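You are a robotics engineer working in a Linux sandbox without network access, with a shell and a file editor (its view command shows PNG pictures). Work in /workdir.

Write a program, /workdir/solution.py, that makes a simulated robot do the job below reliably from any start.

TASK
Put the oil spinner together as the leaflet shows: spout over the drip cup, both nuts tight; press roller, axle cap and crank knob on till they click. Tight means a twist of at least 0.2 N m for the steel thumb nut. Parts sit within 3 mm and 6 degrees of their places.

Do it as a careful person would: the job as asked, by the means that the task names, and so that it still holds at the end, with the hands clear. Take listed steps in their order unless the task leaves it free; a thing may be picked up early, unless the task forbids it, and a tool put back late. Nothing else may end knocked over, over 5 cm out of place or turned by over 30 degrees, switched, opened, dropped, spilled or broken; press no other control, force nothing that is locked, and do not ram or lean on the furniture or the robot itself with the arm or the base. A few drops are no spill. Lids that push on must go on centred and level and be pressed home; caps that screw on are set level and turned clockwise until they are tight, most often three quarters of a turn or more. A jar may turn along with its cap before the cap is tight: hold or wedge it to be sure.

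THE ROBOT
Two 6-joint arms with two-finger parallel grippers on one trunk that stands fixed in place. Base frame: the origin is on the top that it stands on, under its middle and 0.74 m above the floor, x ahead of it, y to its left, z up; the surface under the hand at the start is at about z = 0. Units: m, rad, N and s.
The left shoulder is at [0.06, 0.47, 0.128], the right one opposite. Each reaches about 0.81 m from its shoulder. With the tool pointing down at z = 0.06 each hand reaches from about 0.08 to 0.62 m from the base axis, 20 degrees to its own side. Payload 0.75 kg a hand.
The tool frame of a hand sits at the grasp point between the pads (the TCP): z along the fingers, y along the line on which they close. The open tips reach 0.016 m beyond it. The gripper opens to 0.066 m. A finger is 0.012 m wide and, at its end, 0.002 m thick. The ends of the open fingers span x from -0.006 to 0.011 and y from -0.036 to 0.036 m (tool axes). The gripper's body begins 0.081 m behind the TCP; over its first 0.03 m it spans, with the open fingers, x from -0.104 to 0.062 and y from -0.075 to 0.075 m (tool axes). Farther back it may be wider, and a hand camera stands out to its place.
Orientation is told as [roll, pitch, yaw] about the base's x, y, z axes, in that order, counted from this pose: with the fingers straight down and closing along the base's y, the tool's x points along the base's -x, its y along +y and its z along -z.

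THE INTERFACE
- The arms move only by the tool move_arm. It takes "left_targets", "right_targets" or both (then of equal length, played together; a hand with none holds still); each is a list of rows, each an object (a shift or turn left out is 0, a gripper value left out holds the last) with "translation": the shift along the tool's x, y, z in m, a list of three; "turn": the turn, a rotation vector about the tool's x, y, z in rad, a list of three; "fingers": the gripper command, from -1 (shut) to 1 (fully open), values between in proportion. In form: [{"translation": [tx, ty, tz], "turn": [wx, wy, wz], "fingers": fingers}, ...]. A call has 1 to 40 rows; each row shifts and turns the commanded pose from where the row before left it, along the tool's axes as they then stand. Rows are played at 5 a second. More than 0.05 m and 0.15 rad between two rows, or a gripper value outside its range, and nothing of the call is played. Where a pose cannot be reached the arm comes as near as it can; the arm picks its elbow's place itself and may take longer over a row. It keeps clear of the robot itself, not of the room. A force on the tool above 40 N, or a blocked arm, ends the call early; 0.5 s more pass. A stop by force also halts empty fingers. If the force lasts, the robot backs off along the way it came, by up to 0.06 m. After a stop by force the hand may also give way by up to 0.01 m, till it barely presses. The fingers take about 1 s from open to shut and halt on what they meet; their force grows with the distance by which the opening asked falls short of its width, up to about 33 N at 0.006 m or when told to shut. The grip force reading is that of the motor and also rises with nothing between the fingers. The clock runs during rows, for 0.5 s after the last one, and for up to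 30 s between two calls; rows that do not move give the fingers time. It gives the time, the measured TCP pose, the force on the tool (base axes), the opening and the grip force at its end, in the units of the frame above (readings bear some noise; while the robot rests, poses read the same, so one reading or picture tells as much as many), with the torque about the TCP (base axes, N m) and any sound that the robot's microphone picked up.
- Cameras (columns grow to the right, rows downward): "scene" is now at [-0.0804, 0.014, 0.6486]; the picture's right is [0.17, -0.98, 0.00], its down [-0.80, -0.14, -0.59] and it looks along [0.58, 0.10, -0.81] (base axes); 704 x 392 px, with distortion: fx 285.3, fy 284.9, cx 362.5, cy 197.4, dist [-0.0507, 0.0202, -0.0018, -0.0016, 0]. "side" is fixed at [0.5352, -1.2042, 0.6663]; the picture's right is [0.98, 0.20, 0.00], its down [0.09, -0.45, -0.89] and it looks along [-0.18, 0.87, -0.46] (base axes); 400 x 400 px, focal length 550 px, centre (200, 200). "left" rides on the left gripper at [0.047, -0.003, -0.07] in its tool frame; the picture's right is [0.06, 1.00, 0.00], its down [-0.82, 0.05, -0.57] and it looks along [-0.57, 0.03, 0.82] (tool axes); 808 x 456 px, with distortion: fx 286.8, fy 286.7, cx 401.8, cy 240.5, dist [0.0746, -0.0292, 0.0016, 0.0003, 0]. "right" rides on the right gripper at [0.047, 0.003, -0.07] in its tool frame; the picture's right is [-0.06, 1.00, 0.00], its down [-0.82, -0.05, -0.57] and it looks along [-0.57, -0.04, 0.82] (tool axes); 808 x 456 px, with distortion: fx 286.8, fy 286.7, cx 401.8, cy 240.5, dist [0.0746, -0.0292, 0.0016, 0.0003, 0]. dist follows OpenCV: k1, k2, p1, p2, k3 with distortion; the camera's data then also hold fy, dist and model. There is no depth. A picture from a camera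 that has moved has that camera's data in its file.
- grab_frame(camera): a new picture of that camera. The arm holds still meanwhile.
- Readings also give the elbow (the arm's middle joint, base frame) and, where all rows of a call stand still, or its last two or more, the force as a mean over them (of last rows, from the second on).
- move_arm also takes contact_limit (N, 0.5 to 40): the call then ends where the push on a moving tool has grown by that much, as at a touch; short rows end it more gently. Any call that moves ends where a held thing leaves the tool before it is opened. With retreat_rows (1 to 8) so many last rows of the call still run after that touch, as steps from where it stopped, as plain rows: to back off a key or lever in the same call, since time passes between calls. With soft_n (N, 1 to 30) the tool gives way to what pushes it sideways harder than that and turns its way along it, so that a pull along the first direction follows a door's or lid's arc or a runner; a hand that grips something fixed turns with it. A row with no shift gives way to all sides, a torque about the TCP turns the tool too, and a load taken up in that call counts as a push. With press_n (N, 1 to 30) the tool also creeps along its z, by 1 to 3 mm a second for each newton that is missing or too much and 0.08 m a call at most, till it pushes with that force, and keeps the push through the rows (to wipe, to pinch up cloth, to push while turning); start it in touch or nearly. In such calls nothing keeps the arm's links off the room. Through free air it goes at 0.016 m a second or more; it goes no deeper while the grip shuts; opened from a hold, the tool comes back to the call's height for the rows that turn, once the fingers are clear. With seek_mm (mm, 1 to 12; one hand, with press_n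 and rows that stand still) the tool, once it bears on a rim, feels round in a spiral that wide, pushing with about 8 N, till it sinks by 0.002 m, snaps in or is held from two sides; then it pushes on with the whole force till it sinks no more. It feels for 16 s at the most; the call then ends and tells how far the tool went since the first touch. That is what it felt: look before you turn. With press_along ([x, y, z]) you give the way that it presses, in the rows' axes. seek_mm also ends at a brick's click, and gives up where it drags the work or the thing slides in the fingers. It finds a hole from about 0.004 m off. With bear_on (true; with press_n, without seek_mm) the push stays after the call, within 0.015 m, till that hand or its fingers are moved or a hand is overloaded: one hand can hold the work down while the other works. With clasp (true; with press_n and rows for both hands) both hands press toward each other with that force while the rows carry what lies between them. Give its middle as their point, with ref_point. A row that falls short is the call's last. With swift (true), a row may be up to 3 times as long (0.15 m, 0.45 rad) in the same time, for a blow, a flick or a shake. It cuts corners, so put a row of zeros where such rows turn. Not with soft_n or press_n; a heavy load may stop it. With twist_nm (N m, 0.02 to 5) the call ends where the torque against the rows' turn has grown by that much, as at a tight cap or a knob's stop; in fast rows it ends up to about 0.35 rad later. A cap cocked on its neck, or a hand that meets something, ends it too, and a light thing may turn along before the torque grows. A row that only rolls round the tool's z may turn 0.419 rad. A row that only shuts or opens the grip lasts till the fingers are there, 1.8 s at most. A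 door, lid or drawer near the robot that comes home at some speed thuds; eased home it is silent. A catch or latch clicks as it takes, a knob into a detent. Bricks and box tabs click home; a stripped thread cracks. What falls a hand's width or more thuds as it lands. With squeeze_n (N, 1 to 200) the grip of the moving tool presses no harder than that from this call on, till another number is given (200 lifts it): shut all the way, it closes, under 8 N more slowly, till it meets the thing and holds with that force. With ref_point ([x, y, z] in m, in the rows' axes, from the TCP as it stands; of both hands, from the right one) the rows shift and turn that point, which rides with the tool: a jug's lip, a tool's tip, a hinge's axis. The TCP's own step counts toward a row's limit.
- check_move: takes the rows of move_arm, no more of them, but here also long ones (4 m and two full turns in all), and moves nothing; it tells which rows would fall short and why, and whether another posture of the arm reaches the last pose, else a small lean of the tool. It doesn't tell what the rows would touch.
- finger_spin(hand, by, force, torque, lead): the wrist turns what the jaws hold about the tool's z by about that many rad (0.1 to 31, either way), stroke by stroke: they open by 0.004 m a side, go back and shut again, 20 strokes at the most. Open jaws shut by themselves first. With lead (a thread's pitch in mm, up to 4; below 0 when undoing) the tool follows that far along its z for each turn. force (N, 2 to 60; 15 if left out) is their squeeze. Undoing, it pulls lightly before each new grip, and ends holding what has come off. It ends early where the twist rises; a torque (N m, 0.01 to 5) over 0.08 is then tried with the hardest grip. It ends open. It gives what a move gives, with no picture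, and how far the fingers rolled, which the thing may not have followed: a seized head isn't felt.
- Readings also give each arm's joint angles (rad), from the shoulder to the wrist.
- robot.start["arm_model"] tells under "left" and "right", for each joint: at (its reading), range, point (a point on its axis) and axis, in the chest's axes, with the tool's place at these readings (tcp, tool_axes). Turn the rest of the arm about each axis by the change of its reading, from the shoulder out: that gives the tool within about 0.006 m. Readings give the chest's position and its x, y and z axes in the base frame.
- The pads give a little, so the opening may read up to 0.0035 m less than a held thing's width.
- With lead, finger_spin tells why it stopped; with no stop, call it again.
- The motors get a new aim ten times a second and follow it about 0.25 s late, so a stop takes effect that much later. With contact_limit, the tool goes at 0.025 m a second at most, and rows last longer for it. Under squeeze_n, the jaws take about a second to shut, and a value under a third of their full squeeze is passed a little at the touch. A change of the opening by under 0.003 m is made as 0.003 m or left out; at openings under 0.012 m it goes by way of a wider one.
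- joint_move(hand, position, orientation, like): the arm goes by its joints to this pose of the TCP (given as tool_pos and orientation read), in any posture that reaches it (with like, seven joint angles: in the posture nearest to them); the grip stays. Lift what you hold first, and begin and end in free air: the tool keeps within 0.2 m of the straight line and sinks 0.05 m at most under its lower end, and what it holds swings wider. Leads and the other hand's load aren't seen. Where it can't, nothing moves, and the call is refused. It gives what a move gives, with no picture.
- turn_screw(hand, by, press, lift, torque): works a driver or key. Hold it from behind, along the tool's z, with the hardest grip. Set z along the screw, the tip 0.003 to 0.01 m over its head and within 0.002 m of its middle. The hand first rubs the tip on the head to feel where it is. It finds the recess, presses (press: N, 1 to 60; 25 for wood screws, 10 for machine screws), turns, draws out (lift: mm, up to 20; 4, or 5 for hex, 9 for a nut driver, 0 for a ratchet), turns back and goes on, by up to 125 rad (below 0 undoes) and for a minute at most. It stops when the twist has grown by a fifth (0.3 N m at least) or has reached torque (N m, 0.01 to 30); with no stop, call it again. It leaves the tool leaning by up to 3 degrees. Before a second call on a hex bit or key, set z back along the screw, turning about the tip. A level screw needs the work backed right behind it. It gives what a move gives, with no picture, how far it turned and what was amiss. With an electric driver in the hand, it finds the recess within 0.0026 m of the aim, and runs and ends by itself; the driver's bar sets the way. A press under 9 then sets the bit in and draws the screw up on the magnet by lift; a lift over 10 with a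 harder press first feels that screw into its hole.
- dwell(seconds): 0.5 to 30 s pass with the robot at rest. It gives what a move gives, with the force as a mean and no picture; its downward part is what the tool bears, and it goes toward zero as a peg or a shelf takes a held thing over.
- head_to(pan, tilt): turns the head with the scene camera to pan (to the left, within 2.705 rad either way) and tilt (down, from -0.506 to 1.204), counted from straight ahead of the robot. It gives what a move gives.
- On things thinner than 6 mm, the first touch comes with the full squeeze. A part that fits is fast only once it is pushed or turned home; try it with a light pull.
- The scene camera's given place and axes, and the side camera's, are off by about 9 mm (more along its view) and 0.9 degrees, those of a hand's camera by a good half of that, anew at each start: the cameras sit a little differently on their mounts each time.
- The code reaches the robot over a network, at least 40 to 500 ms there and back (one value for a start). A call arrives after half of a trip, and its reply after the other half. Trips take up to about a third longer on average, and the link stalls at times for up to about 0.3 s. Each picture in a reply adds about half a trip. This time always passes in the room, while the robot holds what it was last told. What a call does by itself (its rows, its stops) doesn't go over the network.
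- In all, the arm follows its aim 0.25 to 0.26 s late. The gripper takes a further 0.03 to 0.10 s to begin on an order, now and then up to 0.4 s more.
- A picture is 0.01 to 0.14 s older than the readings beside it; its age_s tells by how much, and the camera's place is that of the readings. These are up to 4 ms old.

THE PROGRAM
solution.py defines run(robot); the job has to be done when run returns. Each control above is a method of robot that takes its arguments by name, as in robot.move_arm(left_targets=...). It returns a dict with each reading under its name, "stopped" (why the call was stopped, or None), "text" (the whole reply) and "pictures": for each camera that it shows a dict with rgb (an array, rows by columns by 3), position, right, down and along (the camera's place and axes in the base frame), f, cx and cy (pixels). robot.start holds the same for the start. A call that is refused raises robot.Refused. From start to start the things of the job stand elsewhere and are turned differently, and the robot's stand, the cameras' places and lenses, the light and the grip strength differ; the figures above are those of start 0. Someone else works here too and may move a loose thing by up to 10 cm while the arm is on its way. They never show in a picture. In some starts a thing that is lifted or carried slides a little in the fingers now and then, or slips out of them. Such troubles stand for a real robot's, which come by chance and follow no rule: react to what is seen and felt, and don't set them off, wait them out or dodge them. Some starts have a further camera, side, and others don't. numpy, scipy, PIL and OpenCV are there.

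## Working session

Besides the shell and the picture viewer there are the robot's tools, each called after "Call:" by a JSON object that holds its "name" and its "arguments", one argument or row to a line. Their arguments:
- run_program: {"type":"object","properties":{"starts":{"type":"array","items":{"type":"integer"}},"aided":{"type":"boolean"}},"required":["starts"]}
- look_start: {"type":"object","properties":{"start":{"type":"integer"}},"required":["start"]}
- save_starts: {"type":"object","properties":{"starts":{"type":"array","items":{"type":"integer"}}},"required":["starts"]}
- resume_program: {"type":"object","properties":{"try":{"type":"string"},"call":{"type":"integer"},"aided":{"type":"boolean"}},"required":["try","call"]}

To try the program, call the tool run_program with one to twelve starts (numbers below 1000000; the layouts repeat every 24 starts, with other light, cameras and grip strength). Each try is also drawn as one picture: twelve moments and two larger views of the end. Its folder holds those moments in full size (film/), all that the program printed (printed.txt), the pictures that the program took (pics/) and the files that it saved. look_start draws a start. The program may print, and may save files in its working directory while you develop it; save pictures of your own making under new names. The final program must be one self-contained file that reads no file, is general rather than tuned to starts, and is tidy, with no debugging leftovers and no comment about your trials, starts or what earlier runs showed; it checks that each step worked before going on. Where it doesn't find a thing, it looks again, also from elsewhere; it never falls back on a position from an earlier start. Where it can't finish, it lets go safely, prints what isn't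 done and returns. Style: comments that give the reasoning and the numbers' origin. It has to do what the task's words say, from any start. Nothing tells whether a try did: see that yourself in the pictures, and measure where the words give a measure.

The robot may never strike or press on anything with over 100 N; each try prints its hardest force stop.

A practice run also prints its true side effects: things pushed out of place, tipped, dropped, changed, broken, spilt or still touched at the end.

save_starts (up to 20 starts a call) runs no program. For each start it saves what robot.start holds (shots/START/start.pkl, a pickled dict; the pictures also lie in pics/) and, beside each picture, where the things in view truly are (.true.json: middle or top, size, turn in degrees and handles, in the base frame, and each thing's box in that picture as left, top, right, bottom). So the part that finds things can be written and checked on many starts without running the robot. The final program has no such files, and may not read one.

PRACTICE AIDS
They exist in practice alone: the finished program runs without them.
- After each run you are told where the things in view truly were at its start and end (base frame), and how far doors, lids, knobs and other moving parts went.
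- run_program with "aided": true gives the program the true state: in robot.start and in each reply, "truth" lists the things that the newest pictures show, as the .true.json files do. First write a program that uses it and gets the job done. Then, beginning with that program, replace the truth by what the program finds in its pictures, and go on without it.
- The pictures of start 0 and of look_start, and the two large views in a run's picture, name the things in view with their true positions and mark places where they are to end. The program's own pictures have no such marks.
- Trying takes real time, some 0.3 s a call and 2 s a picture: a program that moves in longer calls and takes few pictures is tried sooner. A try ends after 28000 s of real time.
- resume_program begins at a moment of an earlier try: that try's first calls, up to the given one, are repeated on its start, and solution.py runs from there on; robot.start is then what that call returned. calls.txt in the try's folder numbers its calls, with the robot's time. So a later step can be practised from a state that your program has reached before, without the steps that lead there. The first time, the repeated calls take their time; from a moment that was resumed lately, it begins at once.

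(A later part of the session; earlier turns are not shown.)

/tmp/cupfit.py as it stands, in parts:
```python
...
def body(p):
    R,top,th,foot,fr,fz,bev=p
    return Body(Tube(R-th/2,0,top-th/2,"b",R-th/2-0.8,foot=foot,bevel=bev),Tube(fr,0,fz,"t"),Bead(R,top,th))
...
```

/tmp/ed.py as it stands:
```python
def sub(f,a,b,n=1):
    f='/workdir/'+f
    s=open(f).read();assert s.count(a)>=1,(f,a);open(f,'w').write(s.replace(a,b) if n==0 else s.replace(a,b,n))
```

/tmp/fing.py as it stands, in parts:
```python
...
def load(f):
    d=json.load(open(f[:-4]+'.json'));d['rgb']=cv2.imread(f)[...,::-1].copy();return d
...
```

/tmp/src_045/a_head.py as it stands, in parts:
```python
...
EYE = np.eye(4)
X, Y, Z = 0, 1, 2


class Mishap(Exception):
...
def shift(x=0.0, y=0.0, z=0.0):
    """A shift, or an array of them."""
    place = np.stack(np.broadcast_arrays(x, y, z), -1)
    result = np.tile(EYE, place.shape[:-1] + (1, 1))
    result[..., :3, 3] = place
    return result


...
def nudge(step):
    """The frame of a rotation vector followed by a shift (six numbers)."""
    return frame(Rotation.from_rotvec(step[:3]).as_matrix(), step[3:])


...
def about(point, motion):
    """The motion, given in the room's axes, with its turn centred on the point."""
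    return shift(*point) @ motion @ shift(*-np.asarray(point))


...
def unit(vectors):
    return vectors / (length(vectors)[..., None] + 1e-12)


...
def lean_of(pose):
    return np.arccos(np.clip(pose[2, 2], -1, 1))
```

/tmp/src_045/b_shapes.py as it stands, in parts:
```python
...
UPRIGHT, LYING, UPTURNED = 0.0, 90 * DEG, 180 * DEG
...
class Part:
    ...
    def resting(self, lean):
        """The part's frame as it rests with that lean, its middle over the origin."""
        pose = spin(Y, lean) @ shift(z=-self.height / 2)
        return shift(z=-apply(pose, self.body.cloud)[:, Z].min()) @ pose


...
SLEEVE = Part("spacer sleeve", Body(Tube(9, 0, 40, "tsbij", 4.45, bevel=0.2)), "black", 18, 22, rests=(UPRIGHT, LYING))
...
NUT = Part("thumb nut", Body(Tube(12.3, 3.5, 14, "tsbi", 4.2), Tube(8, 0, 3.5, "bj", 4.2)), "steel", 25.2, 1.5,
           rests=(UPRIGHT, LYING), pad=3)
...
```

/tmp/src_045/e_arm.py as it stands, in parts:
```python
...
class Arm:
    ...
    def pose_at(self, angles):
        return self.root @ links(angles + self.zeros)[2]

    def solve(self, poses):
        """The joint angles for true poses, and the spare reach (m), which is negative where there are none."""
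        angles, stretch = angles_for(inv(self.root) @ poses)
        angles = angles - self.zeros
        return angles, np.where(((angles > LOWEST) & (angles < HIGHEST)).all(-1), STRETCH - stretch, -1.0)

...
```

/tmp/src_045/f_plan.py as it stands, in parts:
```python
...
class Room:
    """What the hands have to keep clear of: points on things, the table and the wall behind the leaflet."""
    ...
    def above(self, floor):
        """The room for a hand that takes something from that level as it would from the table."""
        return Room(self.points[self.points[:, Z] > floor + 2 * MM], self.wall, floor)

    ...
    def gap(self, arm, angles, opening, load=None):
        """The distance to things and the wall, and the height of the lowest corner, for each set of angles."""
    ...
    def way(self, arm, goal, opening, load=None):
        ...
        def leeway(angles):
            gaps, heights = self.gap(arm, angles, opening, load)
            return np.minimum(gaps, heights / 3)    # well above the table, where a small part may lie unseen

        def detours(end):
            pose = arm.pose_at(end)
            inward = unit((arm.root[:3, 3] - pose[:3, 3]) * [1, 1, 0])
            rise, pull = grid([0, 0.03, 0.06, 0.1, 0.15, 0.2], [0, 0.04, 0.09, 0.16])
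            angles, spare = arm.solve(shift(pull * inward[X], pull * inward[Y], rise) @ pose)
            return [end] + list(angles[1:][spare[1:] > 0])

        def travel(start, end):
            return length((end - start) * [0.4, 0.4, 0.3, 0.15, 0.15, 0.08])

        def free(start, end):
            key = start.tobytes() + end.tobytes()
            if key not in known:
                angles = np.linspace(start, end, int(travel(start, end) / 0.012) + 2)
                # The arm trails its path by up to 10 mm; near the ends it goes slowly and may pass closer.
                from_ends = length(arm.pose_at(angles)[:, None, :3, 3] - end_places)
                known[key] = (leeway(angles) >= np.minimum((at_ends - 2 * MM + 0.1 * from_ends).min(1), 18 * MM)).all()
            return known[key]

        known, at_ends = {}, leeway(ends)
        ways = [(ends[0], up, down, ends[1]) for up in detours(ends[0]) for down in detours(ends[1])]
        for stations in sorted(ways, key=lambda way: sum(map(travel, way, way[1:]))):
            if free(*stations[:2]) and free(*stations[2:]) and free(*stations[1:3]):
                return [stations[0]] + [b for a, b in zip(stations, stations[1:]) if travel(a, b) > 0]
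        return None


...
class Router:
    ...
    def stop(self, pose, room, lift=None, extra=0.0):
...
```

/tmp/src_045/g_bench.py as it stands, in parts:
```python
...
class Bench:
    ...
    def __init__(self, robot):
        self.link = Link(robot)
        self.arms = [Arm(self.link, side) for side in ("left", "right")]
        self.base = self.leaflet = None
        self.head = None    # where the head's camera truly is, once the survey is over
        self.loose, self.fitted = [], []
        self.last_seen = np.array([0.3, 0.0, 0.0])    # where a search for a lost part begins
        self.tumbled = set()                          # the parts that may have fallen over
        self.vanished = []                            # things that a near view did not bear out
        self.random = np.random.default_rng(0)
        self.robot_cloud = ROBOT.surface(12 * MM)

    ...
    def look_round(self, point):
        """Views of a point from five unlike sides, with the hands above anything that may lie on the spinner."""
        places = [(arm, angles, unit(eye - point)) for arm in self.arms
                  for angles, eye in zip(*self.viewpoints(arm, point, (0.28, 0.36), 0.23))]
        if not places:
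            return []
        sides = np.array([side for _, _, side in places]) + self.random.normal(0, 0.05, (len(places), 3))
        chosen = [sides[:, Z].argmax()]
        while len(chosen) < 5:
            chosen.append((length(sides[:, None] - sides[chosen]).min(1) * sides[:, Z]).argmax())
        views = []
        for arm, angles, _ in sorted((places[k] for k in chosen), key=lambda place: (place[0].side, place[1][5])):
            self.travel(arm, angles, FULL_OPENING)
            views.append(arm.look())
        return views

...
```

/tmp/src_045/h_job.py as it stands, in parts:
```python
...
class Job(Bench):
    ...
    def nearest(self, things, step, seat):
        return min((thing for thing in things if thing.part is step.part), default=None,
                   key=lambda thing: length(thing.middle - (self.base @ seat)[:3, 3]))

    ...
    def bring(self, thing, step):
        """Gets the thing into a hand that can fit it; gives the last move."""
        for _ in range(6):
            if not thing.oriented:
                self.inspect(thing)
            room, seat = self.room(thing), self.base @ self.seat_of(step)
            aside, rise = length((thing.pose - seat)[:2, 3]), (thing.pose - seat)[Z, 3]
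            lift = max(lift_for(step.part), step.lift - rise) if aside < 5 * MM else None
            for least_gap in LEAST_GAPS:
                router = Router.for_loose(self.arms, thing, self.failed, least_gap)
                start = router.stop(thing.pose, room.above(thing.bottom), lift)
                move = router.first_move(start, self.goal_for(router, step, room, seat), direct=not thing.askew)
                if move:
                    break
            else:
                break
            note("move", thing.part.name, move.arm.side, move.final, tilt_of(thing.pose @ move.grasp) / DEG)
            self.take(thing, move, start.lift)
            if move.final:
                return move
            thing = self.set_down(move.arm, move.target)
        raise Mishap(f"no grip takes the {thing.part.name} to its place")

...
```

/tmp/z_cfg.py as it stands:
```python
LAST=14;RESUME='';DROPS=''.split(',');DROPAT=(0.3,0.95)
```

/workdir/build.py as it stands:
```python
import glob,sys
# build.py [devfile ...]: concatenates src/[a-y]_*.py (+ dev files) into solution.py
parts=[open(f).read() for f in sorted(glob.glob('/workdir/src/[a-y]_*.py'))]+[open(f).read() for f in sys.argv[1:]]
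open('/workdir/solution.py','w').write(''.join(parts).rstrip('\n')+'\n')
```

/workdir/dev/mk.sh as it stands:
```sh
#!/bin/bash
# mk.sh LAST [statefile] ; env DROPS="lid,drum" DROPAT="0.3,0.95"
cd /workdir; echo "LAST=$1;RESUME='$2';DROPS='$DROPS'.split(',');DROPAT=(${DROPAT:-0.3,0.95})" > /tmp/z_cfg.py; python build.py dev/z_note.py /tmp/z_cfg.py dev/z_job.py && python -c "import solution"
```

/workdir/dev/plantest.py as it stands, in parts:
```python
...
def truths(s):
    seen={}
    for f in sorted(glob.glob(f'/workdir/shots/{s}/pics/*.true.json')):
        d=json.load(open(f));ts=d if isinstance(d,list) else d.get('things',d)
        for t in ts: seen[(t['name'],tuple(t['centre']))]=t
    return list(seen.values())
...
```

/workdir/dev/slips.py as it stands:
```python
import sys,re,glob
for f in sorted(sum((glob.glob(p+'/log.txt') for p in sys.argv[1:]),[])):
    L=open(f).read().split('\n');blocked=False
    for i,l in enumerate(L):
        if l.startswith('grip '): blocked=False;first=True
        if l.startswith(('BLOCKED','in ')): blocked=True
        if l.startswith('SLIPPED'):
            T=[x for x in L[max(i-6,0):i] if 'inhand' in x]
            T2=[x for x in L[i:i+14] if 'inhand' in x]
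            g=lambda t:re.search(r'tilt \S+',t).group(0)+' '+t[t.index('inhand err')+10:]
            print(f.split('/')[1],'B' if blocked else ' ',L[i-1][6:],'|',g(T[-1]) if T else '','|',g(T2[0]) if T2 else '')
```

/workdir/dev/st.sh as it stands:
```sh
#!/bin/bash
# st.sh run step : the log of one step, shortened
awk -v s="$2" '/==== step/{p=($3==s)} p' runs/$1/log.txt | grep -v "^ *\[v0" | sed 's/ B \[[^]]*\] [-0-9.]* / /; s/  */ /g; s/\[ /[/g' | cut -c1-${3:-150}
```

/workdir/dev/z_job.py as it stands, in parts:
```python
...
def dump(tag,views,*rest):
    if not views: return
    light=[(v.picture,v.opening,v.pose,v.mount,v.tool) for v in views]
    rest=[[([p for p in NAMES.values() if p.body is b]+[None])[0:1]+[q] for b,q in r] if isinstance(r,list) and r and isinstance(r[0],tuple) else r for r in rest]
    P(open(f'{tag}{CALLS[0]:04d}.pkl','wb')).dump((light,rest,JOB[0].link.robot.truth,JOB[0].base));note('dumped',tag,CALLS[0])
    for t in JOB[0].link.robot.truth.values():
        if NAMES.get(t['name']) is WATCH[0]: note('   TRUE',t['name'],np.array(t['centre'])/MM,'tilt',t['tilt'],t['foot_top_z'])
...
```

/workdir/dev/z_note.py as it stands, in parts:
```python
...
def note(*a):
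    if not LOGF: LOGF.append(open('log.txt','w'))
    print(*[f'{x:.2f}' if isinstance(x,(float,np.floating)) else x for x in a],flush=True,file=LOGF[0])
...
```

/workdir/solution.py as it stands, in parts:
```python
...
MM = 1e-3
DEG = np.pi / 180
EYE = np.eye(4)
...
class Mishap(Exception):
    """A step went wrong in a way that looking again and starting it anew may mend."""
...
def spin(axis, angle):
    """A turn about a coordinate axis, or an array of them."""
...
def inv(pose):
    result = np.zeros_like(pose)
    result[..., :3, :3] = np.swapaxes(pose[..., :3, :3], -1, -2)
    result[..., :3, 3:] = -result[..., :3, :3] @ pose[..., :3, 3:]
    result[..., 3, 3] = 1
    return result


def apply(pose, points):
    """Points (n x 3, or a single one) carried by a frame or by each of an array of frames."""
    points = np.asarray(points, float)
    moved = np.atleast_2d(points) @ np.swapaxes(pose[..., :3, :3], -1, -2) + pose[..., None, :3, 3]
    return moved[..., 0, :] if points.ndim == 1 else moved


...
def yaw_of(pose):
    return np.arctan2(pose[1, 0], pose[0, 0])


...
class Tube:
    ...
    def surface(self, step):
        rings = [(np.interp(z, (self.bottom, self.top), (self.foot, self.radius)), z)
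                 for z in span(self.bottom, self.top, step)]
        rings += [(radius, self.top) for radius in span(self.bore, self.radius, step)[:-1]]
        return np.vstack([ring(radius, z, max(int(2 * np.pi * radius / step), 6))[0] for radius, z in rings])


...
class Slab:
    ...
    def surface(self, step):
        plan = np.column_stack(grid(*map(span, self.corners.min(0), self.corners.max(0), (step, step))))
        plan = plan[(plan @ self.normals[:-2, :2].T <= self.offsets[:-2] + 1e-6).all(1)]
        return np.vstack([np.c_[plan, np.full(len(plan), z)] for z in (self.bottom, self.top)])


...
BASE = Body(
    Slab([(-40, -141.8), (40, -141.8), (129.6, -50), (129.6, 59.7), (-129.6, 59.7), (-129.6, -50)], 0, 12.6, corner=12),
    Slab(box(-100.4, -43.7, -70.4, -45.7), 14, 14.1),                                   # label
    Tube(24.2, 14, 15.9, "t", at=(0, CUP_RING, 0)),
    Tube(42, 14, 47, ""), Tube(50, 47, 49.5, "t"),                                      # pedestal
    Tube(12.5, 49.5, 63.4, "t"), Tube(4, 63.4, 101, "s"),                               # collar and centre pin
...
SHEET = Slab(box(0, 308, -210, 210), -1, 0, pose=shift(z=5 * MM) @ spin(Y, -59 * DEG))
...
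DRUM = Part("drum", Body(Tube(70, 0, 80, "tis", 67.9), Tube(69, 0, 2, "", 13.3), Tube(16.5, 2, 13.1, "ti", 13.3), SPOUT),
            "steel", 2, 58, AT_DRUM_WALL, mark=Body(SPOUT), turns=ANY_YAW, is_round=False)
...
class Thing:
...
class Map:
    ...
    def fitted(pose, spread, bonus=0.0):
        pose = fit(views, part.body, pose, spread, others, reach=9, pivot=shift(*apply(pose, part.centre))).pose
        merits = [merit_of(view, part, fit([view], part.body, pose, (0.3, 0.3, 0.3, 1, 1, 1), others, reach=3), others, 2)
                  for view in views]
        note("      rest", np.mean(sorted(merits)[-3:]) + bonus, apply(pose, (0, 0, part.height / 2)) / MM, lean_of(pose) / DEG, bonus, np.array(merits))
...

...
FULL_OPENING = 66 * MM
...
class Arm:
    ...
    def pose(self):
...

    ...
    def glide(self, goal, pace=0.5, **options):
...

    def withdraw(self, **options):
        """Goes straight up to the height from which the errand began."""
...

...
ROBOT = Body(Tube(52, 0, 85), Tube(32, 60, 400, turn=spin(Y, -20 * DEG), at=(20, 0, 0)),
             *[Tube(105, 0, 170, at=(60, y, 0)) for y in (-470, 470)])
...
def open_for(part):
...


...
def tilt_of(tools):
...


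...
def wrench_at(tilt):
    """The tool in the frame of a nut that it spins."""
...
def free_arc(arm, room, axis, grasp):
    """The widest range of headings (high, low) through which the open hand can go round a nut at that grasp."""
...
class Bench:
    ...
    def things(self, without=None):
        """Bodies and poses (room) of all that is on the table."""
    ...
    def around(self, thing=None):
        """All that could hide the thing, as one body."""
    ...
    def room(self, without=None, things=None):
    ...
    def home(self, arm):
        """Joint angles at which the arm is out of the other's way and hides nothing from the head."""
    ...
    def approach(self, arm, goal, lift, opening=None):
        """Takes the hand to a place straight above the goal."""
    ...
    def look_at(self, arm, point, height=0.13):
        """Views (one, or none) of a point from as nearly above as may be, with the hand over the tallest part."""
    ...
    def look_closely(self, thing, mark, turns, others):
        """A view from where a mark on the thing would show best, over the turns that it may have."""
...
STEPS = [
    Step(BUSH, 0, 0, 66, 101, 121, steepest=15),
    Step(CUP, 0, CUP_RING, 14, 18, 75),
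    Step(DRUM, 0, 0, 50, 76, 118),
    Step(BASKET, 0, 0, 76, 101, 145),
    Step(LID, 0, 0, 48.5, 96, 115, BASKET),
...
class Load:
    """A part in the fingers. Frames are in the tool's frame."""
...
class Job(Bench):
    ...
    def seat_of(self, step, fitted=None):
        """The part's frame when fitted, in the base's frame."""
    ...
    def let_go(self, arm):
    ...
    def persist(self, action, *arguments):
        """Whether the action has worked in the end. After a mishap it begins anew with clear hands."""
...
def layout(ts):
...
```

```bash
cd /workdir; dev/st.sh 045_start49 9 170 | grep -v "^ rest" | grep -v "^stroke\|regrip\|wring\|settle" | head -50;  python dev/slips.py 'runs/045*'
```

```text
==== step 9 call 332 time 676.10 cpu 59.95
chain thumb nut 1.30 [('right', np.int64(4))]
move thumb nut right True -0.00
 T [-113. 0. 165.] tilt 0 yaw 37.00 [0.158, 0.172] 
measure thumb nut 0.75 [0.19 0.46 0.01]
 T [-113. 0. 165.] tilt 0 yaw 37.00 [0.158, 0.172] 
measure thumb nut 0.73 [0.12 -0.06 0.03]
gripped thumb nut 24.40 33.40
 T [-113. 0. 165.] tilt 0 yaw 37.00 [0.158, 0.172] 
 T [306. 4. 7.] tilt 0 yaw 129.00 [0.0, 0.014] inhand err [0.61 0.81 -0.03]
grip thumb nut 0.85 111 [-0.01 0.03 -0. -0.14 0.04 -0.11] free 0.86 [-0.41 0.53 -0.01 0.21 0.05 -0.29]
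 >> 340 move_arm heard: thud | stopped in row 28 (right hand): the held thing left the tool
MISHAP stopped in row 28 (right hand): the held thing left the tool; the commanded pose is now the measured one 
 T [-113. 0. 165.] tilt 0 yaw 37.00 [0.158, 0.172] 
spot 0.75 0.75
 T [-113. 0. 165.] tilt 0 yaw 37.00 [0.158, 0.172] 
 T [-113. 0. 165.] tilt 0 yaw 37.00 [0.158, 0.172] 
base 0.68 493 [-0.03 0.06 -0.08 -0.52] 0.15
 T [-113. 0. 165.] tilt 0 yaw 37.00 [0.158, 0.172] 
 T [-113. 0. 165.] tilt 0 yaw 37.00 [0.158, 0.172] 
 T [-113. 0. 165.] tilt 0 yaw 37.00 [0.158, 0.172] 
 T [-113. 0. 165.] tilt 0 yaw 37.00 [0.158, 0.172] 
 T [-113. 0. 165.] tilt 0 yaw 37.00 [0.158, 0.172] 
dumped hunt 361
 TRUE steel thumb nut [293. 115. 165.] tilt 0 [0.158, 0.172]
 TRUE steel thumb nut [288. -221. 7.] tilt 0 [0.0, 0.014]
sighted thumb nut 0.65 [0.29 -0.22 0.01] 0.00 False
chain thumb nut 1.42 [('right', np.int64(4))]
move thumb nut right True -0.00
 T [-113. 0. 165.] tilt 0 yaw 37.00 [0.158, 0.172] 
measure thumb nut 0.72 [0.24 0.06 -0.02]
 T [-113. 0. 165.] tilt 0 yaw 37.00 [0.158, 0.172] 
measure thumb nut 0.71 [0.28 -0.06 -0.04]
gripped thumb nut 24.80 32.90
 T [-113. 0. 165.] tilt 0 yaw 37.00 [0.158, 0.172] 
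 T [223. -5. 7.] tilt 0 yaw -89.00 [0.0, 0.014] inhand err [0.49 1.26 0.14]
grip thumb nut 0.88 113 [-0. 0.06 0. -0.05 0.03 0.05] free 0.90 [0.06 1.27 -0. 0.26 -0.01 -0.19]
 T [-113. 0. 165.] tilt 0 yaw 37.00 [0.158, 0.172] 
 T [110. 1. 194.] tilt 0 yaw 121.00 [0.187, 0.201] inhand err [0.74 2.58 -0.07]
slip? thumb nut 0.84 0.30 [0.25 -1.21 -0.01 -0.16 -0.1 0.11] 24.80 votes 112 0 0 0
base 0.73 98 [0.1 0.37 -0.49 0.09] 0.78
 drift 0.60 318 [-1.15 -0.42 0.01]
 off [0.19 0.06 -0.04 -1.71 0.04 21.93]
 T [-113. 0. 165.] tilt 0 yaw 37.00 [0.158, 0.172] 
 T [111. 0. 182.] tilt 0 yaw 121.00 [0.175, 0.189] inhand err [0.64 1.57 -0.09]
slip? thumb nut 0.86 0.28 [0.13 -0.8 -0.01 0.07 -0.07 -0.15] 24.80 votes 112 0 0 0
base 0.71 98 [0.04 0.41 -0.69 0.11] 0.88
 drift 0.62 304 [-1.37 -0.46 0.06]
 off [0.06 0.08 0.19 -0.25 -0.12 9.93]
in -2.60 [0.06 0.26 -0.02 -0.78 0.84 0. ] [9.1, 12.8, 5.6]
045_start49   drum 0.90 6.98 [ 1.03  0.6  -0.21  0.23 -0.23  5.74] 2.00 votes 177 151 27 109 | tilt 3  [-13.35   0.27  -8.26] | tilt 2  [-13.33   0.1   -1.52]
045_start50   drum 0.82 2.17 [ 0.58 -0.5   0.52  0.05 -0.32  0.42] 3.20 votes 191 85 8 85 | tilt 1  [-13.35  -0.3   -1.23] | tilt 0  [-12.97   0.76   0.03]
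045_start50   thumb nut 0.67 3.18 [-0.34  0.98  0.03  0.64  0.1   1.56] 24.30 votes 121 87 3 54 | tilt 0  [ 0.59  1.01 -2.35] | tilt 1  [-1.22  0.37 -2.03]
045_start54   drum 0.88 5.92 [-1.04  0.07 -0.23 -0.07  0.03  5.  ] 2.30 votes 164 106 27 77 | tilt 2  [-12.65  -0.48  -6.68] | tilt 1  [-12.22  -1.52  -0.41]
045_start55   drum 0.96 1.86 [ 0.87 -0.04  0.21 -0.17 -0.01 -0.23] 2.70 votes 152 88 1 86 | tilt 1  [11.48 -0.17 -1.2 ] | tilt 1  [11.92  0.18 -0.41]
045_start56   drum 0.91 2.31 [-0.97  0.01 -0.22 -0.19 -0.01  0.3 ] 2.20 votes 141 88 0 85 | tilt 1  [-13.4    0.89  -1.44] | tilt 0  [-13.32   0.26   0.03]
045_start56   thumb nut 0.71 1.68 [ 0.13 -1.12 -0.   -0.14 -0.01  1.42] 24.30 votes 123 55 1 41 | tilt 1  [ 2.66 -0.53 -0.83] | tilt 1  [ 2.74 -0.49  0.6 ]
045_start56   drive roller 0.63 1.68 [ 0.18  4.56  0.01  1.12  0.13 -1.96] 20.00 votes 85 27 0 21 | tilt 1  [-0.32  1.06  0.09] | tilt 1  [-0.42 -0.66 -0.63]
045_start58   drum 0.92 4.66 [ 0.96  0.64 -0.33 -0.18 -0.07  4.47] 2.20 votes 176 113 20 91 | tilt 1  [  1.27 -12.59  -7.46] | tilt 1  [  1.29 -13.18  -1.82]
045_start58   thumb nut 0.52 1.63 [ 0.57 -0.62 -0.17 -0.83 -0.56  2.58] 24.00 votes 183 95 29 75 | tilt 90  [ 1.1  -2.03 -3.05] | 
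```

```bash
cd /workdir; cat > dev/kintest.py <<'E'
"""Kinematic dry run of the planning (no vision): python dev/kintest.py seed0 seed1"""
import sys,time,pickle,json,glob,os
sys.path.insert(0,'/workdir');os.chdir('/tmp')
import solution as S
from solution import *
exec(open('/workdir/dev/plantest.py').read().split('class R:')[0].split('from solution import *')[1])
class R:
    Refused=Exception
    def __init__(s,k): s.start=pickle.load(open(f'/workdir/shots/{k}/start.pkl','rb'))
class KArm(Arm):
    q=None;op=FULL_OPENING
    @property
    def angles(s): return s.q
    @property
    def opening(s): return s.op
    def drive(s,path,free=True,opening=None,**k):
        path=np.atleast_2d(path);s.q=path[-1]
        if opening is not None: s.op=opening
        return {'stopped':None}
    def grip(s,opening,**k): s.op=opening
    def take_aim(s): s.adrift=False
    def look(s): return None
class K(Job):
    def __init__(s,r):
        super().__init__(r)
        for a in s.arms: a.__class__=KArm;a.q=s.home(a);a.adrift=False
        s.txt=''
    def measure(s,*a): pass
    def measure_grip(s,*a): pass
    def track_load(s,*a): return 0
    def inspect(s,t): s.look_closely(t,t.part.mark,t.part.turns,s.around(t));t.oriented=True
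    def measure_wheel(s): pass
    def follow_base(s):
        for arm in s.arms: s.look_at(arm, apply(s.base, (0, -0.04, 0)), 0.23)
    def take(s,thing,move,lift):
        arm=move.arm;s.approach(arm,thing.pose@move.grasp,lift,open_for(thing.part));arm.glide(thing.pose@move.grasp)
        s.txt+=f" {thing.part.name.split()[-1][:4]}:{arm.side[0]}{tilt_of(thing.pose@move.grasp)/DEG:.0f}"
        arm.op=thing.part.width*MM;s.loose.remove(thing);arm.held=Load(thing.part,inv(move.grasp));arm.withdraw()
    def mount(s,arm,step,heading):
        t=s.base@s.seat_of(step)@spin(Z,heading)@inv(arm.held.pose);s.approach(arm,t,step.lift);arm.glide(t)
    def tighten(s,step,arm=None,tilt=0):
        hi,lo=free_arc(arm,s.room(s.fitted[-1]),s.base@s.seat_of(step),wrench_at(tilt))
        if hi-lo<0.65: s.txt+=' NOARC'
        arm.glide(s.base@s.seat_of(step)@spin(Z,(hi+lo)/2)@wrench_at(tilt));s.let_go(arm);s.follow_base()
    def check(s,step,view=None):
        if step.part is DRUM: s.look_closely(Thing(DRUM,s.base@s.fitted[-1].pose),DRUM.mark,EYE[None],s.around(s.fitted[-1]))
    def search(s,parts): raise Mishap('search')
def scatter(seed):
    g=np.random.default_rng(seed)
    yaw=g.normal(-88,4) if g.random()<0.6 else g.uniform(-180,180)
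    lx=g.choice([0.63,0.63,0.63,0.58,0.53]);c=np.array([g.uniform(0.23,lx-0.23),g.uniform(-0.05,0.07),0])
    ts=[dict(name='spinner base',centre=c,yaw=yaw),dict(name='leaflet',centre=[lx,g.choice([-0.01,-0.01,-0.11]),0],yaw=-90)]
    base,leaf,_=layout(ts)
    clouds=[apply(base,BASE.cloud),apply(leaf@SHEET.pose,SHEET.surface(0.01)),ROBOT.surface(0.012)];things=[]
    for n in ['spinner drum','spinner lid','spinner basket','bridge bar','hand wheel','crank knob','drip cup','bearing bush']+['spacer sleeve','steel thumb nut']*2+['drive roller','axle cap']:
        left=n.startswith(('spinner','crank'));tree=cKDTree(np.vstack(clouds)[:,:2])
        while True:
            p=np.array([g.uniform(0,lx),g.uniform(0.06,0.55) if left else g.uniform(-0.52,0.08),0])
            if not 0.17<np.hypot(p[0]-0.06,abs(p[1]*left or min(p[1],0))-0.47+0*p[1])<0.6 or np.hypot(p[0]-0.06,p[1]-(0.47 if left else -0.47))>0.7: continue
            t=layout([dict(name=n,centre=p,yaw=g.uniform(-180,180))])[2][0];cl=apply(t.pose,t.part.body.cloud)
            if tree.query(cl[:,:2])[0].min()>0.022 and cl[:,0].max()<lx+0.08: break
        clouds.append(cl);things.append(t)
    return base,leaf,things
if __name__=='__main__':
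  for s in range(int(sys.argv[1]),int(sys.argv[2])):
    b=K(R(s%12));b.base,b.leaflet,b.loose=layout(truths(s)) if s<12 else scatter(s);b.head=EYE;t0=time.time()
    def nt(*a):
        if a[0]=='MISHAP': b.txt+=f' <<{a[1]}{a[2]}>>'
    S.note=nt;S.print=lambda *a:None;S.ATTEMPTS=4
    b.persist(b.make_way);b.txt+=' ||'
    for step in STEPS:
        if not b.persist(b.do,step): b.txt+=' FAILED';break
    print(s,f'{time.time()-t0:.0f}s',np.round(b.base[:2,3],2),round(yaw_of(b.base)/DEG),b.txt,flush=True)
E
(OMP_NUM_THREADS=1 timeout 500 python dev/kintest.py 0 12 > /tmp/k0.txt 2>&1 &) ; OMP_NUM_THREADS=1 timeout 500 python dev/kintest.py 100 112; cat /tmp/k0.txt
```

```text
100 16s [0.21 0.1 ] 35  || bush:l15 cup:r0 drum:l0 bask:l0 lid:l22 slee:r22 slee:r55 bar:r30 nut:r0 nut:r15 <<no free way for the left hand>> <<no free way for the left hand>> <<no free way for the left hand>> <<no free way for the left hand>> FAILED
101 13s [0.36 0.01] -51  || bush:l-20 cup:r0 drum:l8 bask:l22 lid:l22 slee:l0 slee:r22 bar:r45 nut:r15 nut:l0 nut:r37 whee:r22 roll:r30 cap:r22 knob:l-35
102 15s [0.32 0.04] -79  || bush:r15 cup:r0 drum:l0 bask:l8 lid:l8 slee:l15 slee:r8 bar:r-20 nut:r15 nut:l0 nut:r0 whee:r15 roll:r30 cap:r15 knob:l-35
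103 15s [0.37 0.05] -93  || bush:r-20 cup:r15 drum:l0 bask:l15 lid:l15 slee:r0 slee:l0 slee:r8 bar:r30 nut:r0 nut:l0 nut:r0 whee:r22 roll:r30 cap:r22 knob:l-35
104 16s [0.21 0.01] 69  || bush:r0 cup:r0 drum:l0 bask:l8 lid:l0 slee:r0 slee:r30 bar:r0 bar:r0 nut:r30 nut:r0 nut:r15 nut:l0 whee:r22 roll:r15 cap:r22 knob:l-0 knob:l-35
105 13s [ 0.29 -0.04] 177  || bush:r0 cup:r15 drum:l0 bask:l22 lid:l22 slee:r30 slee:r0 bar:r0 nut:r30 nut:r0 whee:r0 roll:r0 cap:r0 <<no free way for the right hand>> <<no free way for the right hand>> <<no free way for the right hand>> <<no free way for the right hand>> FAILED
106 18s [0.32 0.03] -165  || bush:r-10 cup:l8 drum:l0 bask:l8 lid:l8 slee:r37 slee:r8 bar:r22 nut:r45 nut:r0 whee:r15 roll:r22 cap:l30 knob:l-35
107 15s [0.29 0.05] -8  || bush:l0 cup:r0 drum:l0 bask:l0 lid:l0 slee:r22 slee:r30 bar:r45 nut:r0 nut:l0 nut:r37 whee:r30 roll:r30 cap:l15 knob:l-0 knob:l-35
108 13s [0.26 0.01] 48  || bush:r0 cup:r0 drum:l0 bask:l8 lid:l8 slee:r0 slee:r37 bar:r0 nut:r0 nut:r15 nut:l0 whee:r37 roll:r15 cap:r22 knob:l-35
109 14s [0.33 0.03] -84  || bush:r15 cup:r0 drum:l0 bask:l15 lid:l8 slee:l22 slee:r22 bar:r22 nut:r22 nut:l0 nut:r0 whee:r15 roll:r22 cap:r15 knob:l-0 knob:l-35
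110 10s [0.31 0.02] 4  || bush:r8 cup:r0 drum:l0 bask:l15 lid:l8 slee:r37 slee:r37 bar:r22 nut:r0 nut:r37 whee:r30 roll:r22 cap:r30 knob:l-35
111 13s [0.35 0.04] -91  || bush:r15 cup:r0 drum:l0 bask:l15 lid:l8 slee:r-10 slee:l0 slee:r8 bar:r22 nut:r0 nut:l0 nut:r0 whee:r22 roll:r-30 cap:r15 knob:l-35
0 15s [0.37 0.03] -88  nut:r22 || bush:r15 cup:r0 drum:l15 bask:l15 lid:l15 slee:l8 slee:r8 bar:r30 nut:l0 nut:r0 whee:r22 roll:r30 cap:r22 knob:l-35
1 14s [0.29 0.  ] -90  || bush:r0 cup:r0 drum:l0 bask:l15 lid:l15 slee:r37 slee:r0 bar:r8 nut:l15 nut:l0 nut:r0 whee:r-20 roll:l30 cap:r0 knob:l-35
2 23s [0.38 0.05] -90  || bush:r-30 cup:r8 drum:l0 bask:l15 lid:l15 slee:r0 slee:l0 slee:r22 bar:r30 nut:l0 nut:r0 whee:r22 roll:r30 cap:r22 knob:l40 knob:r-35
3 19s [ 0.38 -0.05] -90  || bush:r-10 cup:r0 drum:l37 <<no free way for the left hand>> drum:r0 bask:r15 lid:l30 slee:r37 slee:r-20 bar:r22 nut:l0 nut:r0 whee:r8 roll:r30 cap:r0 knob:l-35
4 12s [0.28 0.05] -90  knob:l-0 || bush:r15 cup:r-20 drum:l0 bask:l0 lid:l0 slee:l37 slee:r0 bar:r15 nut:r0 nut:l0 nut:r0 whee:r15 roll:r22 cap:r-10 knob:l-35
5 13s [0.26 0.07] -20  || bush:r15 cup:r0 drum:l0 bask:l0 lid:l-10 slee:r30 slee:r30 bar:r0 bar:l30 nut:r-20 nut:l0 nut:r37 whee:r30 roll:l15 cap:r-30 knob:l-35
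6 16s [0.38 0.03] -88  slee:l30 || bush:r-20 cup:l0 drum:l0 bask:l22 lid:l22 slee:l0 slee:r8 bar:r30 nut:r0 nut:l0 nut:r0 whee:r30 roll:r30 cap:r22 knob:l25 knob:r-35
7 14s [0.25 0.03] 90  || bush:r15 cup:r22 drum:l0 bask:l0 lid:l0 slee:r0 slee:r45 bar:r8 nut:r0 nut:r15 nut:l0 whee:r30 roll:r15 cap:l22 knob:l-35
8 7s [0.38 0.03] -89  roll:r15 <<no free way for the right hand>> <<no free way for the right hand>> <<no free way for the right hand>> <<no free way for the right hand>> || <<search>> <<no free way for the right hand>> <<no free way for the right hand>> <<no free way for the right hand>> FAILED
9 16s [0.44 0.07] -82  || bush:l8 cup:l0 drum:l15 bask:l22 lid:l22 slee:l55 slee:r30 bar:r0 bar:l15 nut:r0 nut:l0 nut:r45 whee:r37 roll:r0 roll:l22 cap:l30 knob:l-0 knob:r-35
10 9s [0.38 0.02] 2  || bush:r-20 cup:r0 drum:l0 bask:l22 lid:l15 slee:r15 slee:r45 bar:r0 bar:l22 nut:r0 nut:l0 nut:r0 nut:l37 whee:r37 roll:r30 cap:l30 knob:l-35
```

```bash
cd /workdir; cat > /tmp/w1.py <<'E'
import sys
sys.argv=['x']
exec(open('/workdir/dev/kintest.py').read().split("if __name__")[0])
class Stop_(Exception): pass
old=Room.way
def way(self,arm,goal,opening,load=None):
    r=old(self,arm,goal,opening,load)
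    if r is None:
        ends=np.array([arm.angles,goal]);P=arm.pose_at(ends)
        print('NO WAY',arm.side,'load',arm.held and arm.held.part.name,'opening',opening)
        for q,p in zip(ends,P):
            print('  q',q/DEG,'at',p[:3,3]/MM,'tilt',tilt_of(p)/DEG,'gap',np.array(self.gap(arm,q[None],opening,load)).ravel()/MM)
            inward=unit((arm.root[:3,3]-p[:3,3])*[1,1,0])
            for pull in (0,0.04,0.09,0.16):
                rise=np.array([0,0.01,0.02,0.03,0.06,0.1,0.15,0.2])
                a,sp=arm.solve(shift(pull*inward[0],pull*inward[1],rise)@p)
                print('    pull',pull,np.where(sp>0,self.gap(arm,a,opening,load)[0]/MM,np.nan).round())
        pickle.dump((self.points,self.wall,arm.side,ends,opening,load and load.corners),open(f'/tmp/noway{s}.pkl','wb'))
        raise Stop_
    return r
Room.way=way
for s in (3,8,100,105):
    b=K(R(s%12));b.base,b.leaflet,b.loose=layout(truths(s)) if s<12 else scatter(s);b.head=EYE
    S.note=lambda *a:None
    try:
        b.persist(b.make_way)
        for step in STEPS: b.persist(b.do,step)
    except Stop_: print(s,b.txt,b.base[:3,3],b.leaflet[:3,3])
E
OMP_NUM_THREADS=1 python /tmp/w1.py
```

```text
NO WAY left load drum opening 0.002
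  q [ -0.38 -36.56  39.67 -30.25 108.88 123.3 ] at [531.11 371.54 134.3 ] tilt 37.0000101277222 gap [30. 57.]
    pull 0 [30. 30. 30. 30. 30. nan nan nan]
    pull 0.04 [30. 30. 30. 30. 30. 30. nan nan]
    pull 0.09 [30. 30. 30. 30. 30. 30. nan nan]
    pull 0.16 [30. 30. 30. 30. 30. 30. 30. nan]
  q [-71.5  -35.1   25.3   24.78  72.05 -43.34] at [ 337.27 -107.89  195.3 ] tilt 37.0000101277222 gap [ 17. 118.]
    pull 0 [17. nan nan nan nan nan nan nan]
    pull 0.04 [ 5.  5.  5.  5. 10. nan nan nan]
    pull 0.09 [-23. -23. -23. -20.  10.  30.  30.  nan]
    pull 0.16 [ 3.  3.  3.  3. 10. 30. 30. 30.]
3  bush:r-10 cup:r0 drum:l37 [ 0.38 -0.05  0.  ] [ 0.54 -0.11  0.  ]
NO WAY right load drive roller opening 0.022
  q [ 42.12 -33.09  37.7   10.34  74.36 -43.71] at [477.09 -46.12  77.95] tilt 14.99997778074544 gap [16.76 55.  ]
    pull 0 [17. 17. 17. 17. 30. nan nan nan]
    pull 0.04 [-8.  0. 10. 14. 21. 30. 30. nan]
    pull 0.09 [ 3. 10. 10. 10. 13. 25. 30. 30.]
    pull 0.16 [15. 24. 30. 30. 30. 30. 30. 30.]
  q [ 81.89 -35.68  42.48  -1.92  68.32   7.37] at [150.23 120.86  77.95] tilt 14.99997778074544 gap [30. 55.]
    pull 0 [30. 30. 30. 30. 30. nan nan nan]
    pull 0.04 [30. 30. 30. 30. 30. 30. 30. nan]
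    pull 0.09 [30. 30. 30. 30. 30. 30. 30. 30.]
    pull 0.16 [30. 30. 30. 30. 30. 30. 30. 30.]
8  roll:r15 [0.38 0.03 0.  ] [ 0.54 -0.01  0.  ]
NO WAY left load None opening 0.066
  q [   0.   -106.     87.39    0.    108.61    0.  ] at [260.  470.1 317.8] tilt 0.0 gap [ 30.  306.3]
    pull 0 [30. 30. 30. 30. 30. nan nan nan]
    pull 0.04 [30. 30. 30. 30. nan nan nan nan]
    pull 0.09 [30. 30. 30. nan nan nan nan nan]
    pull 0.16 [nan nan nan nan nan nan nan nan]
  q [-86.73 -30.58  32.8    0.    87.78 -41.73] at [ 92.12 -92.12  72.  ] tilt 0.0 gap [18.19 60.5 ]
    pull 0 [18. 18. 18. 18. nan nan nan nan]
    pull 0.04 [-5. -8. -8. -8. -0. 29. nan nan]
    pull 0.09 [-21. -21. -20. -21. -15.  -1.  30.  30.]
    pull 0.16 [-26. -16.  -6.   3.  13.  25.  30.  30.]
100  bush:l15 cup:r0 drum:l0 bask:l0 lid:l22 slee:r22 slee:r55 bar:r30 nut:r0 nut:r15 [0.21 0.1  0.  ] [ 0.53 -0.01  0.  ]
NO WAY right load None opening 0.032
  q [ 67.58 -55.84  47.39  -0.    98.45  -4.35] at [238.52 -36.81 225.5 ] tilt -0.0 gap [ 20. 214.]
    pull 0 [20. 30. 30. 30. 30. nan nan nan]
    pull 0.04 [30. 30. 30. 30. 30. 30. nan nan]
    pull 0.09 [30. 30. 30. 30. 30. 30. nan nan]
    pull 0.16 [30. 30. 30. 30. 30. 30. 30. nan]
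  q [ 93.77 -33.39  42.5    3.25  51.04  -6.42] at [  8.15 179.24  75.96] tilt 30.00001285727039 gap [18.11 60.79]
    pull 0 [18. 17. 16. 15. 17. 16. nan nan]
    pull 0.04 [-10. -11.  -9.  -9.  -6.  -2.   8.  nan]
    pull 0.09 [-21. -22. -21. -21. -19. -12.  -0.  13.]
    pull 0.16 [-22. -21. -21. -20. -16.  -5.   7.  20.]
105  bush:r0 cup:r15 drum:l0 bask:l22 lid:l22 slee:r30 slee:r0 bar:r0 nut:r30 nut:r0 whee:r0 roll:r0 cap:r0 [ 0.29 -0.04  0.  ] [ 0.48 -0.01  0.  ]
```

```bash
cd /workdir; cat > /tmp/e6.py <<'E'
import sys;sys.path.insert(0,'/tmp')
from ed import sub
f='/workdir/src/f_plan.py'
sub(f,'''        known, at_ends = {}, leeway(ends)
        ways = [(ends[0], up, down, ends[1]) for up in detours(ends[0]) for down in detours(ends[1])]
        for stations in sorted(ways, key=lambda way: sum(map(travel, way, way[1:]))):
            if free(*stations[:2]) and free(*stations[2:]) and free(*stations[1:3]):
                return [stations[0]] + [b for a, b in zip(stations, stations[1:]) if travel(a, b) > 0]
        return None
''','''        def shortened(stations):
            if len(stations) == 1:
                return stations
            return stations[:1] + shortened(stations[max(k for k in range(1, len(stations)) if free(stations[0], stations[k])):])

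        known, at_ends = {}, leeway(ends)
        ways = [(ends[0], up, down, ends[1]) for up in detours(ends[0]) for down in detours(ends[1])]
        for stations in sorted(ways, key=lambda way: sum(map(travel, way, way[1:]))):
            if free(*stations[:2]) and free(*stations[2:]) and free(*stations[1:3]):
                return [stations[0]] + [b for a, b in zip(stations, stations[1:]) if travel(a, b) > 0]
        # Out of a tight corner, branches are grown from both ends by random steps, rather up than down.
        trees = [[ends[0]]], [[ends[1]]]
        for side in (0, 1) * 500:
            branch = trees[side][RANDOM.integers(len(trees[side]))]
            pose, step = arm.pose_at(branch[-1]), RANDOM.normal([0, 0, 0, 0, 0, 0.04], np.repeat([8 * DEG, 0.06], 3))
            station, spare = arm.solve(about(pose[:3, 3], nudge(step)) @ pose)
            if spare > 0 and free(branch[-1], station):
                trees[side].append(branch + [station])
                other = min(trees[1 - side], key=lambda other: travel(other[-1], station))
                out, back = (other, trees[side][-1]) if side else (trees[side][-1], other)
                if free(out[-1], back[-1]):
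                    note("GROWN", len(trees[0]), len(trees[1]), len(out), len(back))
                    return shortened(out + back[::-1])
        return None
''')
sub('/workdir/src/a_head.py','X, Y, Z = 0, 1, 2\n','X, Y, Z = 0, 1, 2\nRANDOM = np.random.default_rng(0)\n')
g='/workdir/src/g_bench.py'
sub(g,'        self.random = np.random.default_rng(0)\n','')
s=open(g).read().replace('self.random.','RANDOM.');open(g,'w').write(s)
sub('/workdir/src/h_job.py','''                start = router.stop(thing.pose, room.above(thing.bottom), lift)
''','''                grazing = tilt_of(thing.pose @ router.grasps) > 50 * DEG    # the camera then tells distances badly
                start = router.stop(thing.pose, room.above(thing.bottom), lift, 4.0 * grazing)
''')
E
python /tmp/e6.py; grep -n "self.random" src/*.py; dev/mk.sh 14
sed -i "s/        if a\[0\]=='MISHAP': b.txt+=f' <<{a\[1\]}{a\[2\]}>>'/&\n        if a[0]=='GROWN': b.txt+=f' (GROWN {a[1:]})'/" dev/kintest.py
for s in 3 8 100 105; do OMP_NUM_THREADS=1 python dev/kintest.py $s $((s+1)); done
```

```text
src/g_bench.py:31:        self.random = np.random.default_rng(0)
src/g_bench.py:274:        sides = np.array([side for _, _, side in places]) + self.random.normal(0, 0.05, (len(places), 3))
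src/g_bench.py:329:            for k in self.random.permutation(len(eyes))[:160]:
3 15s [ 0.38 -0.05] -90  || bush:r-10 cup:r0 drum:l37 <<no free way for the left hand>> drum:r0 bask:r15 lid:l30 slee:r37 slee:r-20 bar:r22 nut:l0 nut:r0 whee:r8 roll:r30 cap:r0 knob:l-35
8 6s [0.38 0.03] -89  roll:r15 <<no free way for the right hand>> <<no free way for the right hand>> <<no free way for the right hand>> <<no free way for the right hand>> || <<search>> <<no free way for the right hand>> <<no free way for the right hand>> <<no free way for the right hand>> FAILED
100 10s [0.21 0.1 ] 35  || bush:l15 cup:r0 drum:l0 bask:l0 lid:l22 slee:r22 slee:r55 bar:r30 nut:r0 nut:r15 <<no free way for the left hand>> <<no free way for the left hand>> <<no free way for the left hand>> <<no free way for the left hand>> FAILED
105 10s [ 0.29 -0.04] 177  || bush:r0 cup:r15 drum:l0 bask:l22 lid:l22 slee:r30 slee:r0 bar:r0 nut:r30 nut:r0 whee:r0 roll:r0 cap:r0 <<no free way for the right hand>> <<no free way for the right hand>> <<no free way for the right hand>> <<no free way for the right hand>> FAILEDTraceback (most recent call last):
  File "/tmp/e6.py", line 4, in <module>
    sub(f,'''        known, at_ends = {}, leeway(ends)
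    ~~~^^^^^^^^^^^^^^^^^^^^^^^^^^^^^^^^^^^^^^^^^^^^^^^
            ways = [(ends[0], up, down, ends[1]) for up in detours(ends[0]) for down in detours(ends[1])]
            ^^^^^^^^^^^^^^^^^^^^^^^^^^^^^^^^^^^^^^^^^^^^^^^^^^^^^^^^^^^^^^^^^^^^^^^^^^^^^^^^^^^^^^^^^^^^^
    ...<27 lines>...
            return None
            ^^^^^^^^^^^
    ''')
    ^^^^
  File "/tmp/ed.py", line 3, in sub
    s=open(f).read();assert s.count(a)>=1,(f,a);open(f,'w').write(s.replace(a,b) if n==0 else s.replace(a,b,n))
      ~~~~^^^
FileNotFoundError: [Errno 2] No such file or directory: '/workdir//workdir/src/f_plan.py'
```

```bash
cd /workdir; cat /tmp/ed.py; sed -i "s#'/workdir/src/#'src/#g" /tmp/e6.py; python /tmp/e6.py; grep -n "self.random" src/*.py; dev/mk.sh 14
for s in 3 8 100 105; do OMP_NUM_THREADS=1 python dev/kintest.py $s $((s+1)); done
```

```text
def sub(f,a,b,n=1):
    f='/workdir/'+f
    s=open(f).read();assert s.count(a)>=1,(f,a);open(f,'w').write(s.replace(a,b) if n==0 else s.replace(a,b,n))
3 9s [ 0.38 -0.05] -90  || bush:r-10 cup:r0 drum:l37 (GROWN (7, 5, 4, 4)) bask:r15 lid:l30 slee:r37 slee:r-20 bar:r22 nut:l0 nut:r0 whee:r8 roll:r30 cap:r0 knob:l-35
8 11s [0.38 0.03] -89  roll:r15 (GROWN (4, 6, 4, 4)) || bush:r15 cup:r0 drum:l0 bask:l15 lid:l15 slee:l8 slee:r8 bar:r30 nut:r0 nut:l0 nut:r0 whee:r22 roll:l15 cap:r22 knob:l-35
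100 12s [0.21 0.1 ] 35  || bush:l15 cup:r0 drum:l0 bask:l0 lid:l22 slee:r22 slee:r45 bar:r30 nut:r0 nut:r15 (GROWN (14, 3, 2, 3)) nut:l0 whee:r37 roll:r30 cap:l8 knob:l10 knob:l-35
105 10s [ 0.29 -0.04] 177  || bush:r0 cup:r15 drum:l0 bask:l22 lid:l22 slee:r30 slee:r0 bar:r0 nut:r30 nut:r0 whee:r0 roll:r0 cap:r0 (GROWN (4, 2, 3, 2)) knob:r30 (GROWN (2, 3, 2, 3))
```

```bash
cd /workdir; python - <<'E'
import sys;sys.path.insert(0,'/tmp')
from ed import sub
sub('src/f_plan.py','''            return stations[:1] + shortened(stations[max(k for k in range(1, len(stations)) if free(stations[0], stations[k])):])
''','''            farthest = max((k for k in range(2, len(stations)) if free(stations[0], stations[k])), default=1)
            return stations[:1] + shortened(stations[farthest:])
''')
sub('dev/kintest.py','''    for step in STEPS:
        if not b.persist''','''    g=np.random.default_rng(s)
    for step in STEPS:
        t=b.nearest(b.loose,step,b.seat_of(step))
        if len(sys.argv)>3 and t and g.random()<0.5:
            tree=cKDTree(b.room(t).points[:,:2])
            for _ in range(50):
                d=g.uniform(0.03,0.1);a=g.uniform(0,6.3);p=shift(d*np.cos(a),d*np.sin(a))@t.pose
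                if t.part in (NUT,SLEEVE) and g.random()<0.5: p=shift(*p[:2,3])@spin(Z,g.uniform(0,6.3))@t.part.resting(g.choice([LYING,UPTURNED]) if t.part is NUT else LYING);b.tumbled.add(t.part)
                cl=apply(p,t.part.body.cloud)
                if tree.query(cl[:,:2])[0].min()>0.015 and cl[:,0].max()<b.leaflet[0,3]+0.17: t.pose=p;b.txt+=f' ~{p[0,3]:.2f},{p[1,3]:.2f},{lean_of(p)/DEG:.0f}';break
        if not b.persist''')
E
dev/mk.sh 14; (OMP_NUM_THREADS=1 timeout 560 python dev/kintest.py 112 150 > /tmp/k0.txt 2>&1 &) ; OMP_NUM_THREADS=1 timeout 560 python dev/kintest.py 200 236 m > /tmp/k1.txt 2>&1; wc -l /tmp/k0.txt /tmp/k1.txt; grep -h "<<\|NOARC\|Error" /tmp/k0.txt /tmp/k1.txt; grep -ho "GROWN ([^)]*)" /tmp/k0.txt /tmp/k1.txt
```

```text
   38 /tmp/k0.txt
   36 /tmp/k1.txt
   74 total
233 13s [ 0.32 -0.03] -83  || ~0.22,0.11,0 bush:l15 ~0.33,-0.30,0 cup:r0 ~0.49,0.51,0 drum:l0 ~0.11,0.14,0 bask:l22 lid:l22 ~0.11,-0.03,90 slee:l-5 slee:l-35 ~0.48,-0.51,90 slee:r-0 slee:r-35 ~0.05,-0.33,0 <<no grip takes the bridge bar to its place>> <<no grip takes the bridge bar to its place>> <<no grip takes the bridge bar to its place>> <<no grip takes the bridge bar to its place>> FAILED
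GROWN (9, 3, 3, 3)
GROWN (3, 4, 3, 3)
GROWN (4, 2, 3, 2)
GROWN (11, 2, 4, 2)
GROWN (7, 4, 3, 3)
```

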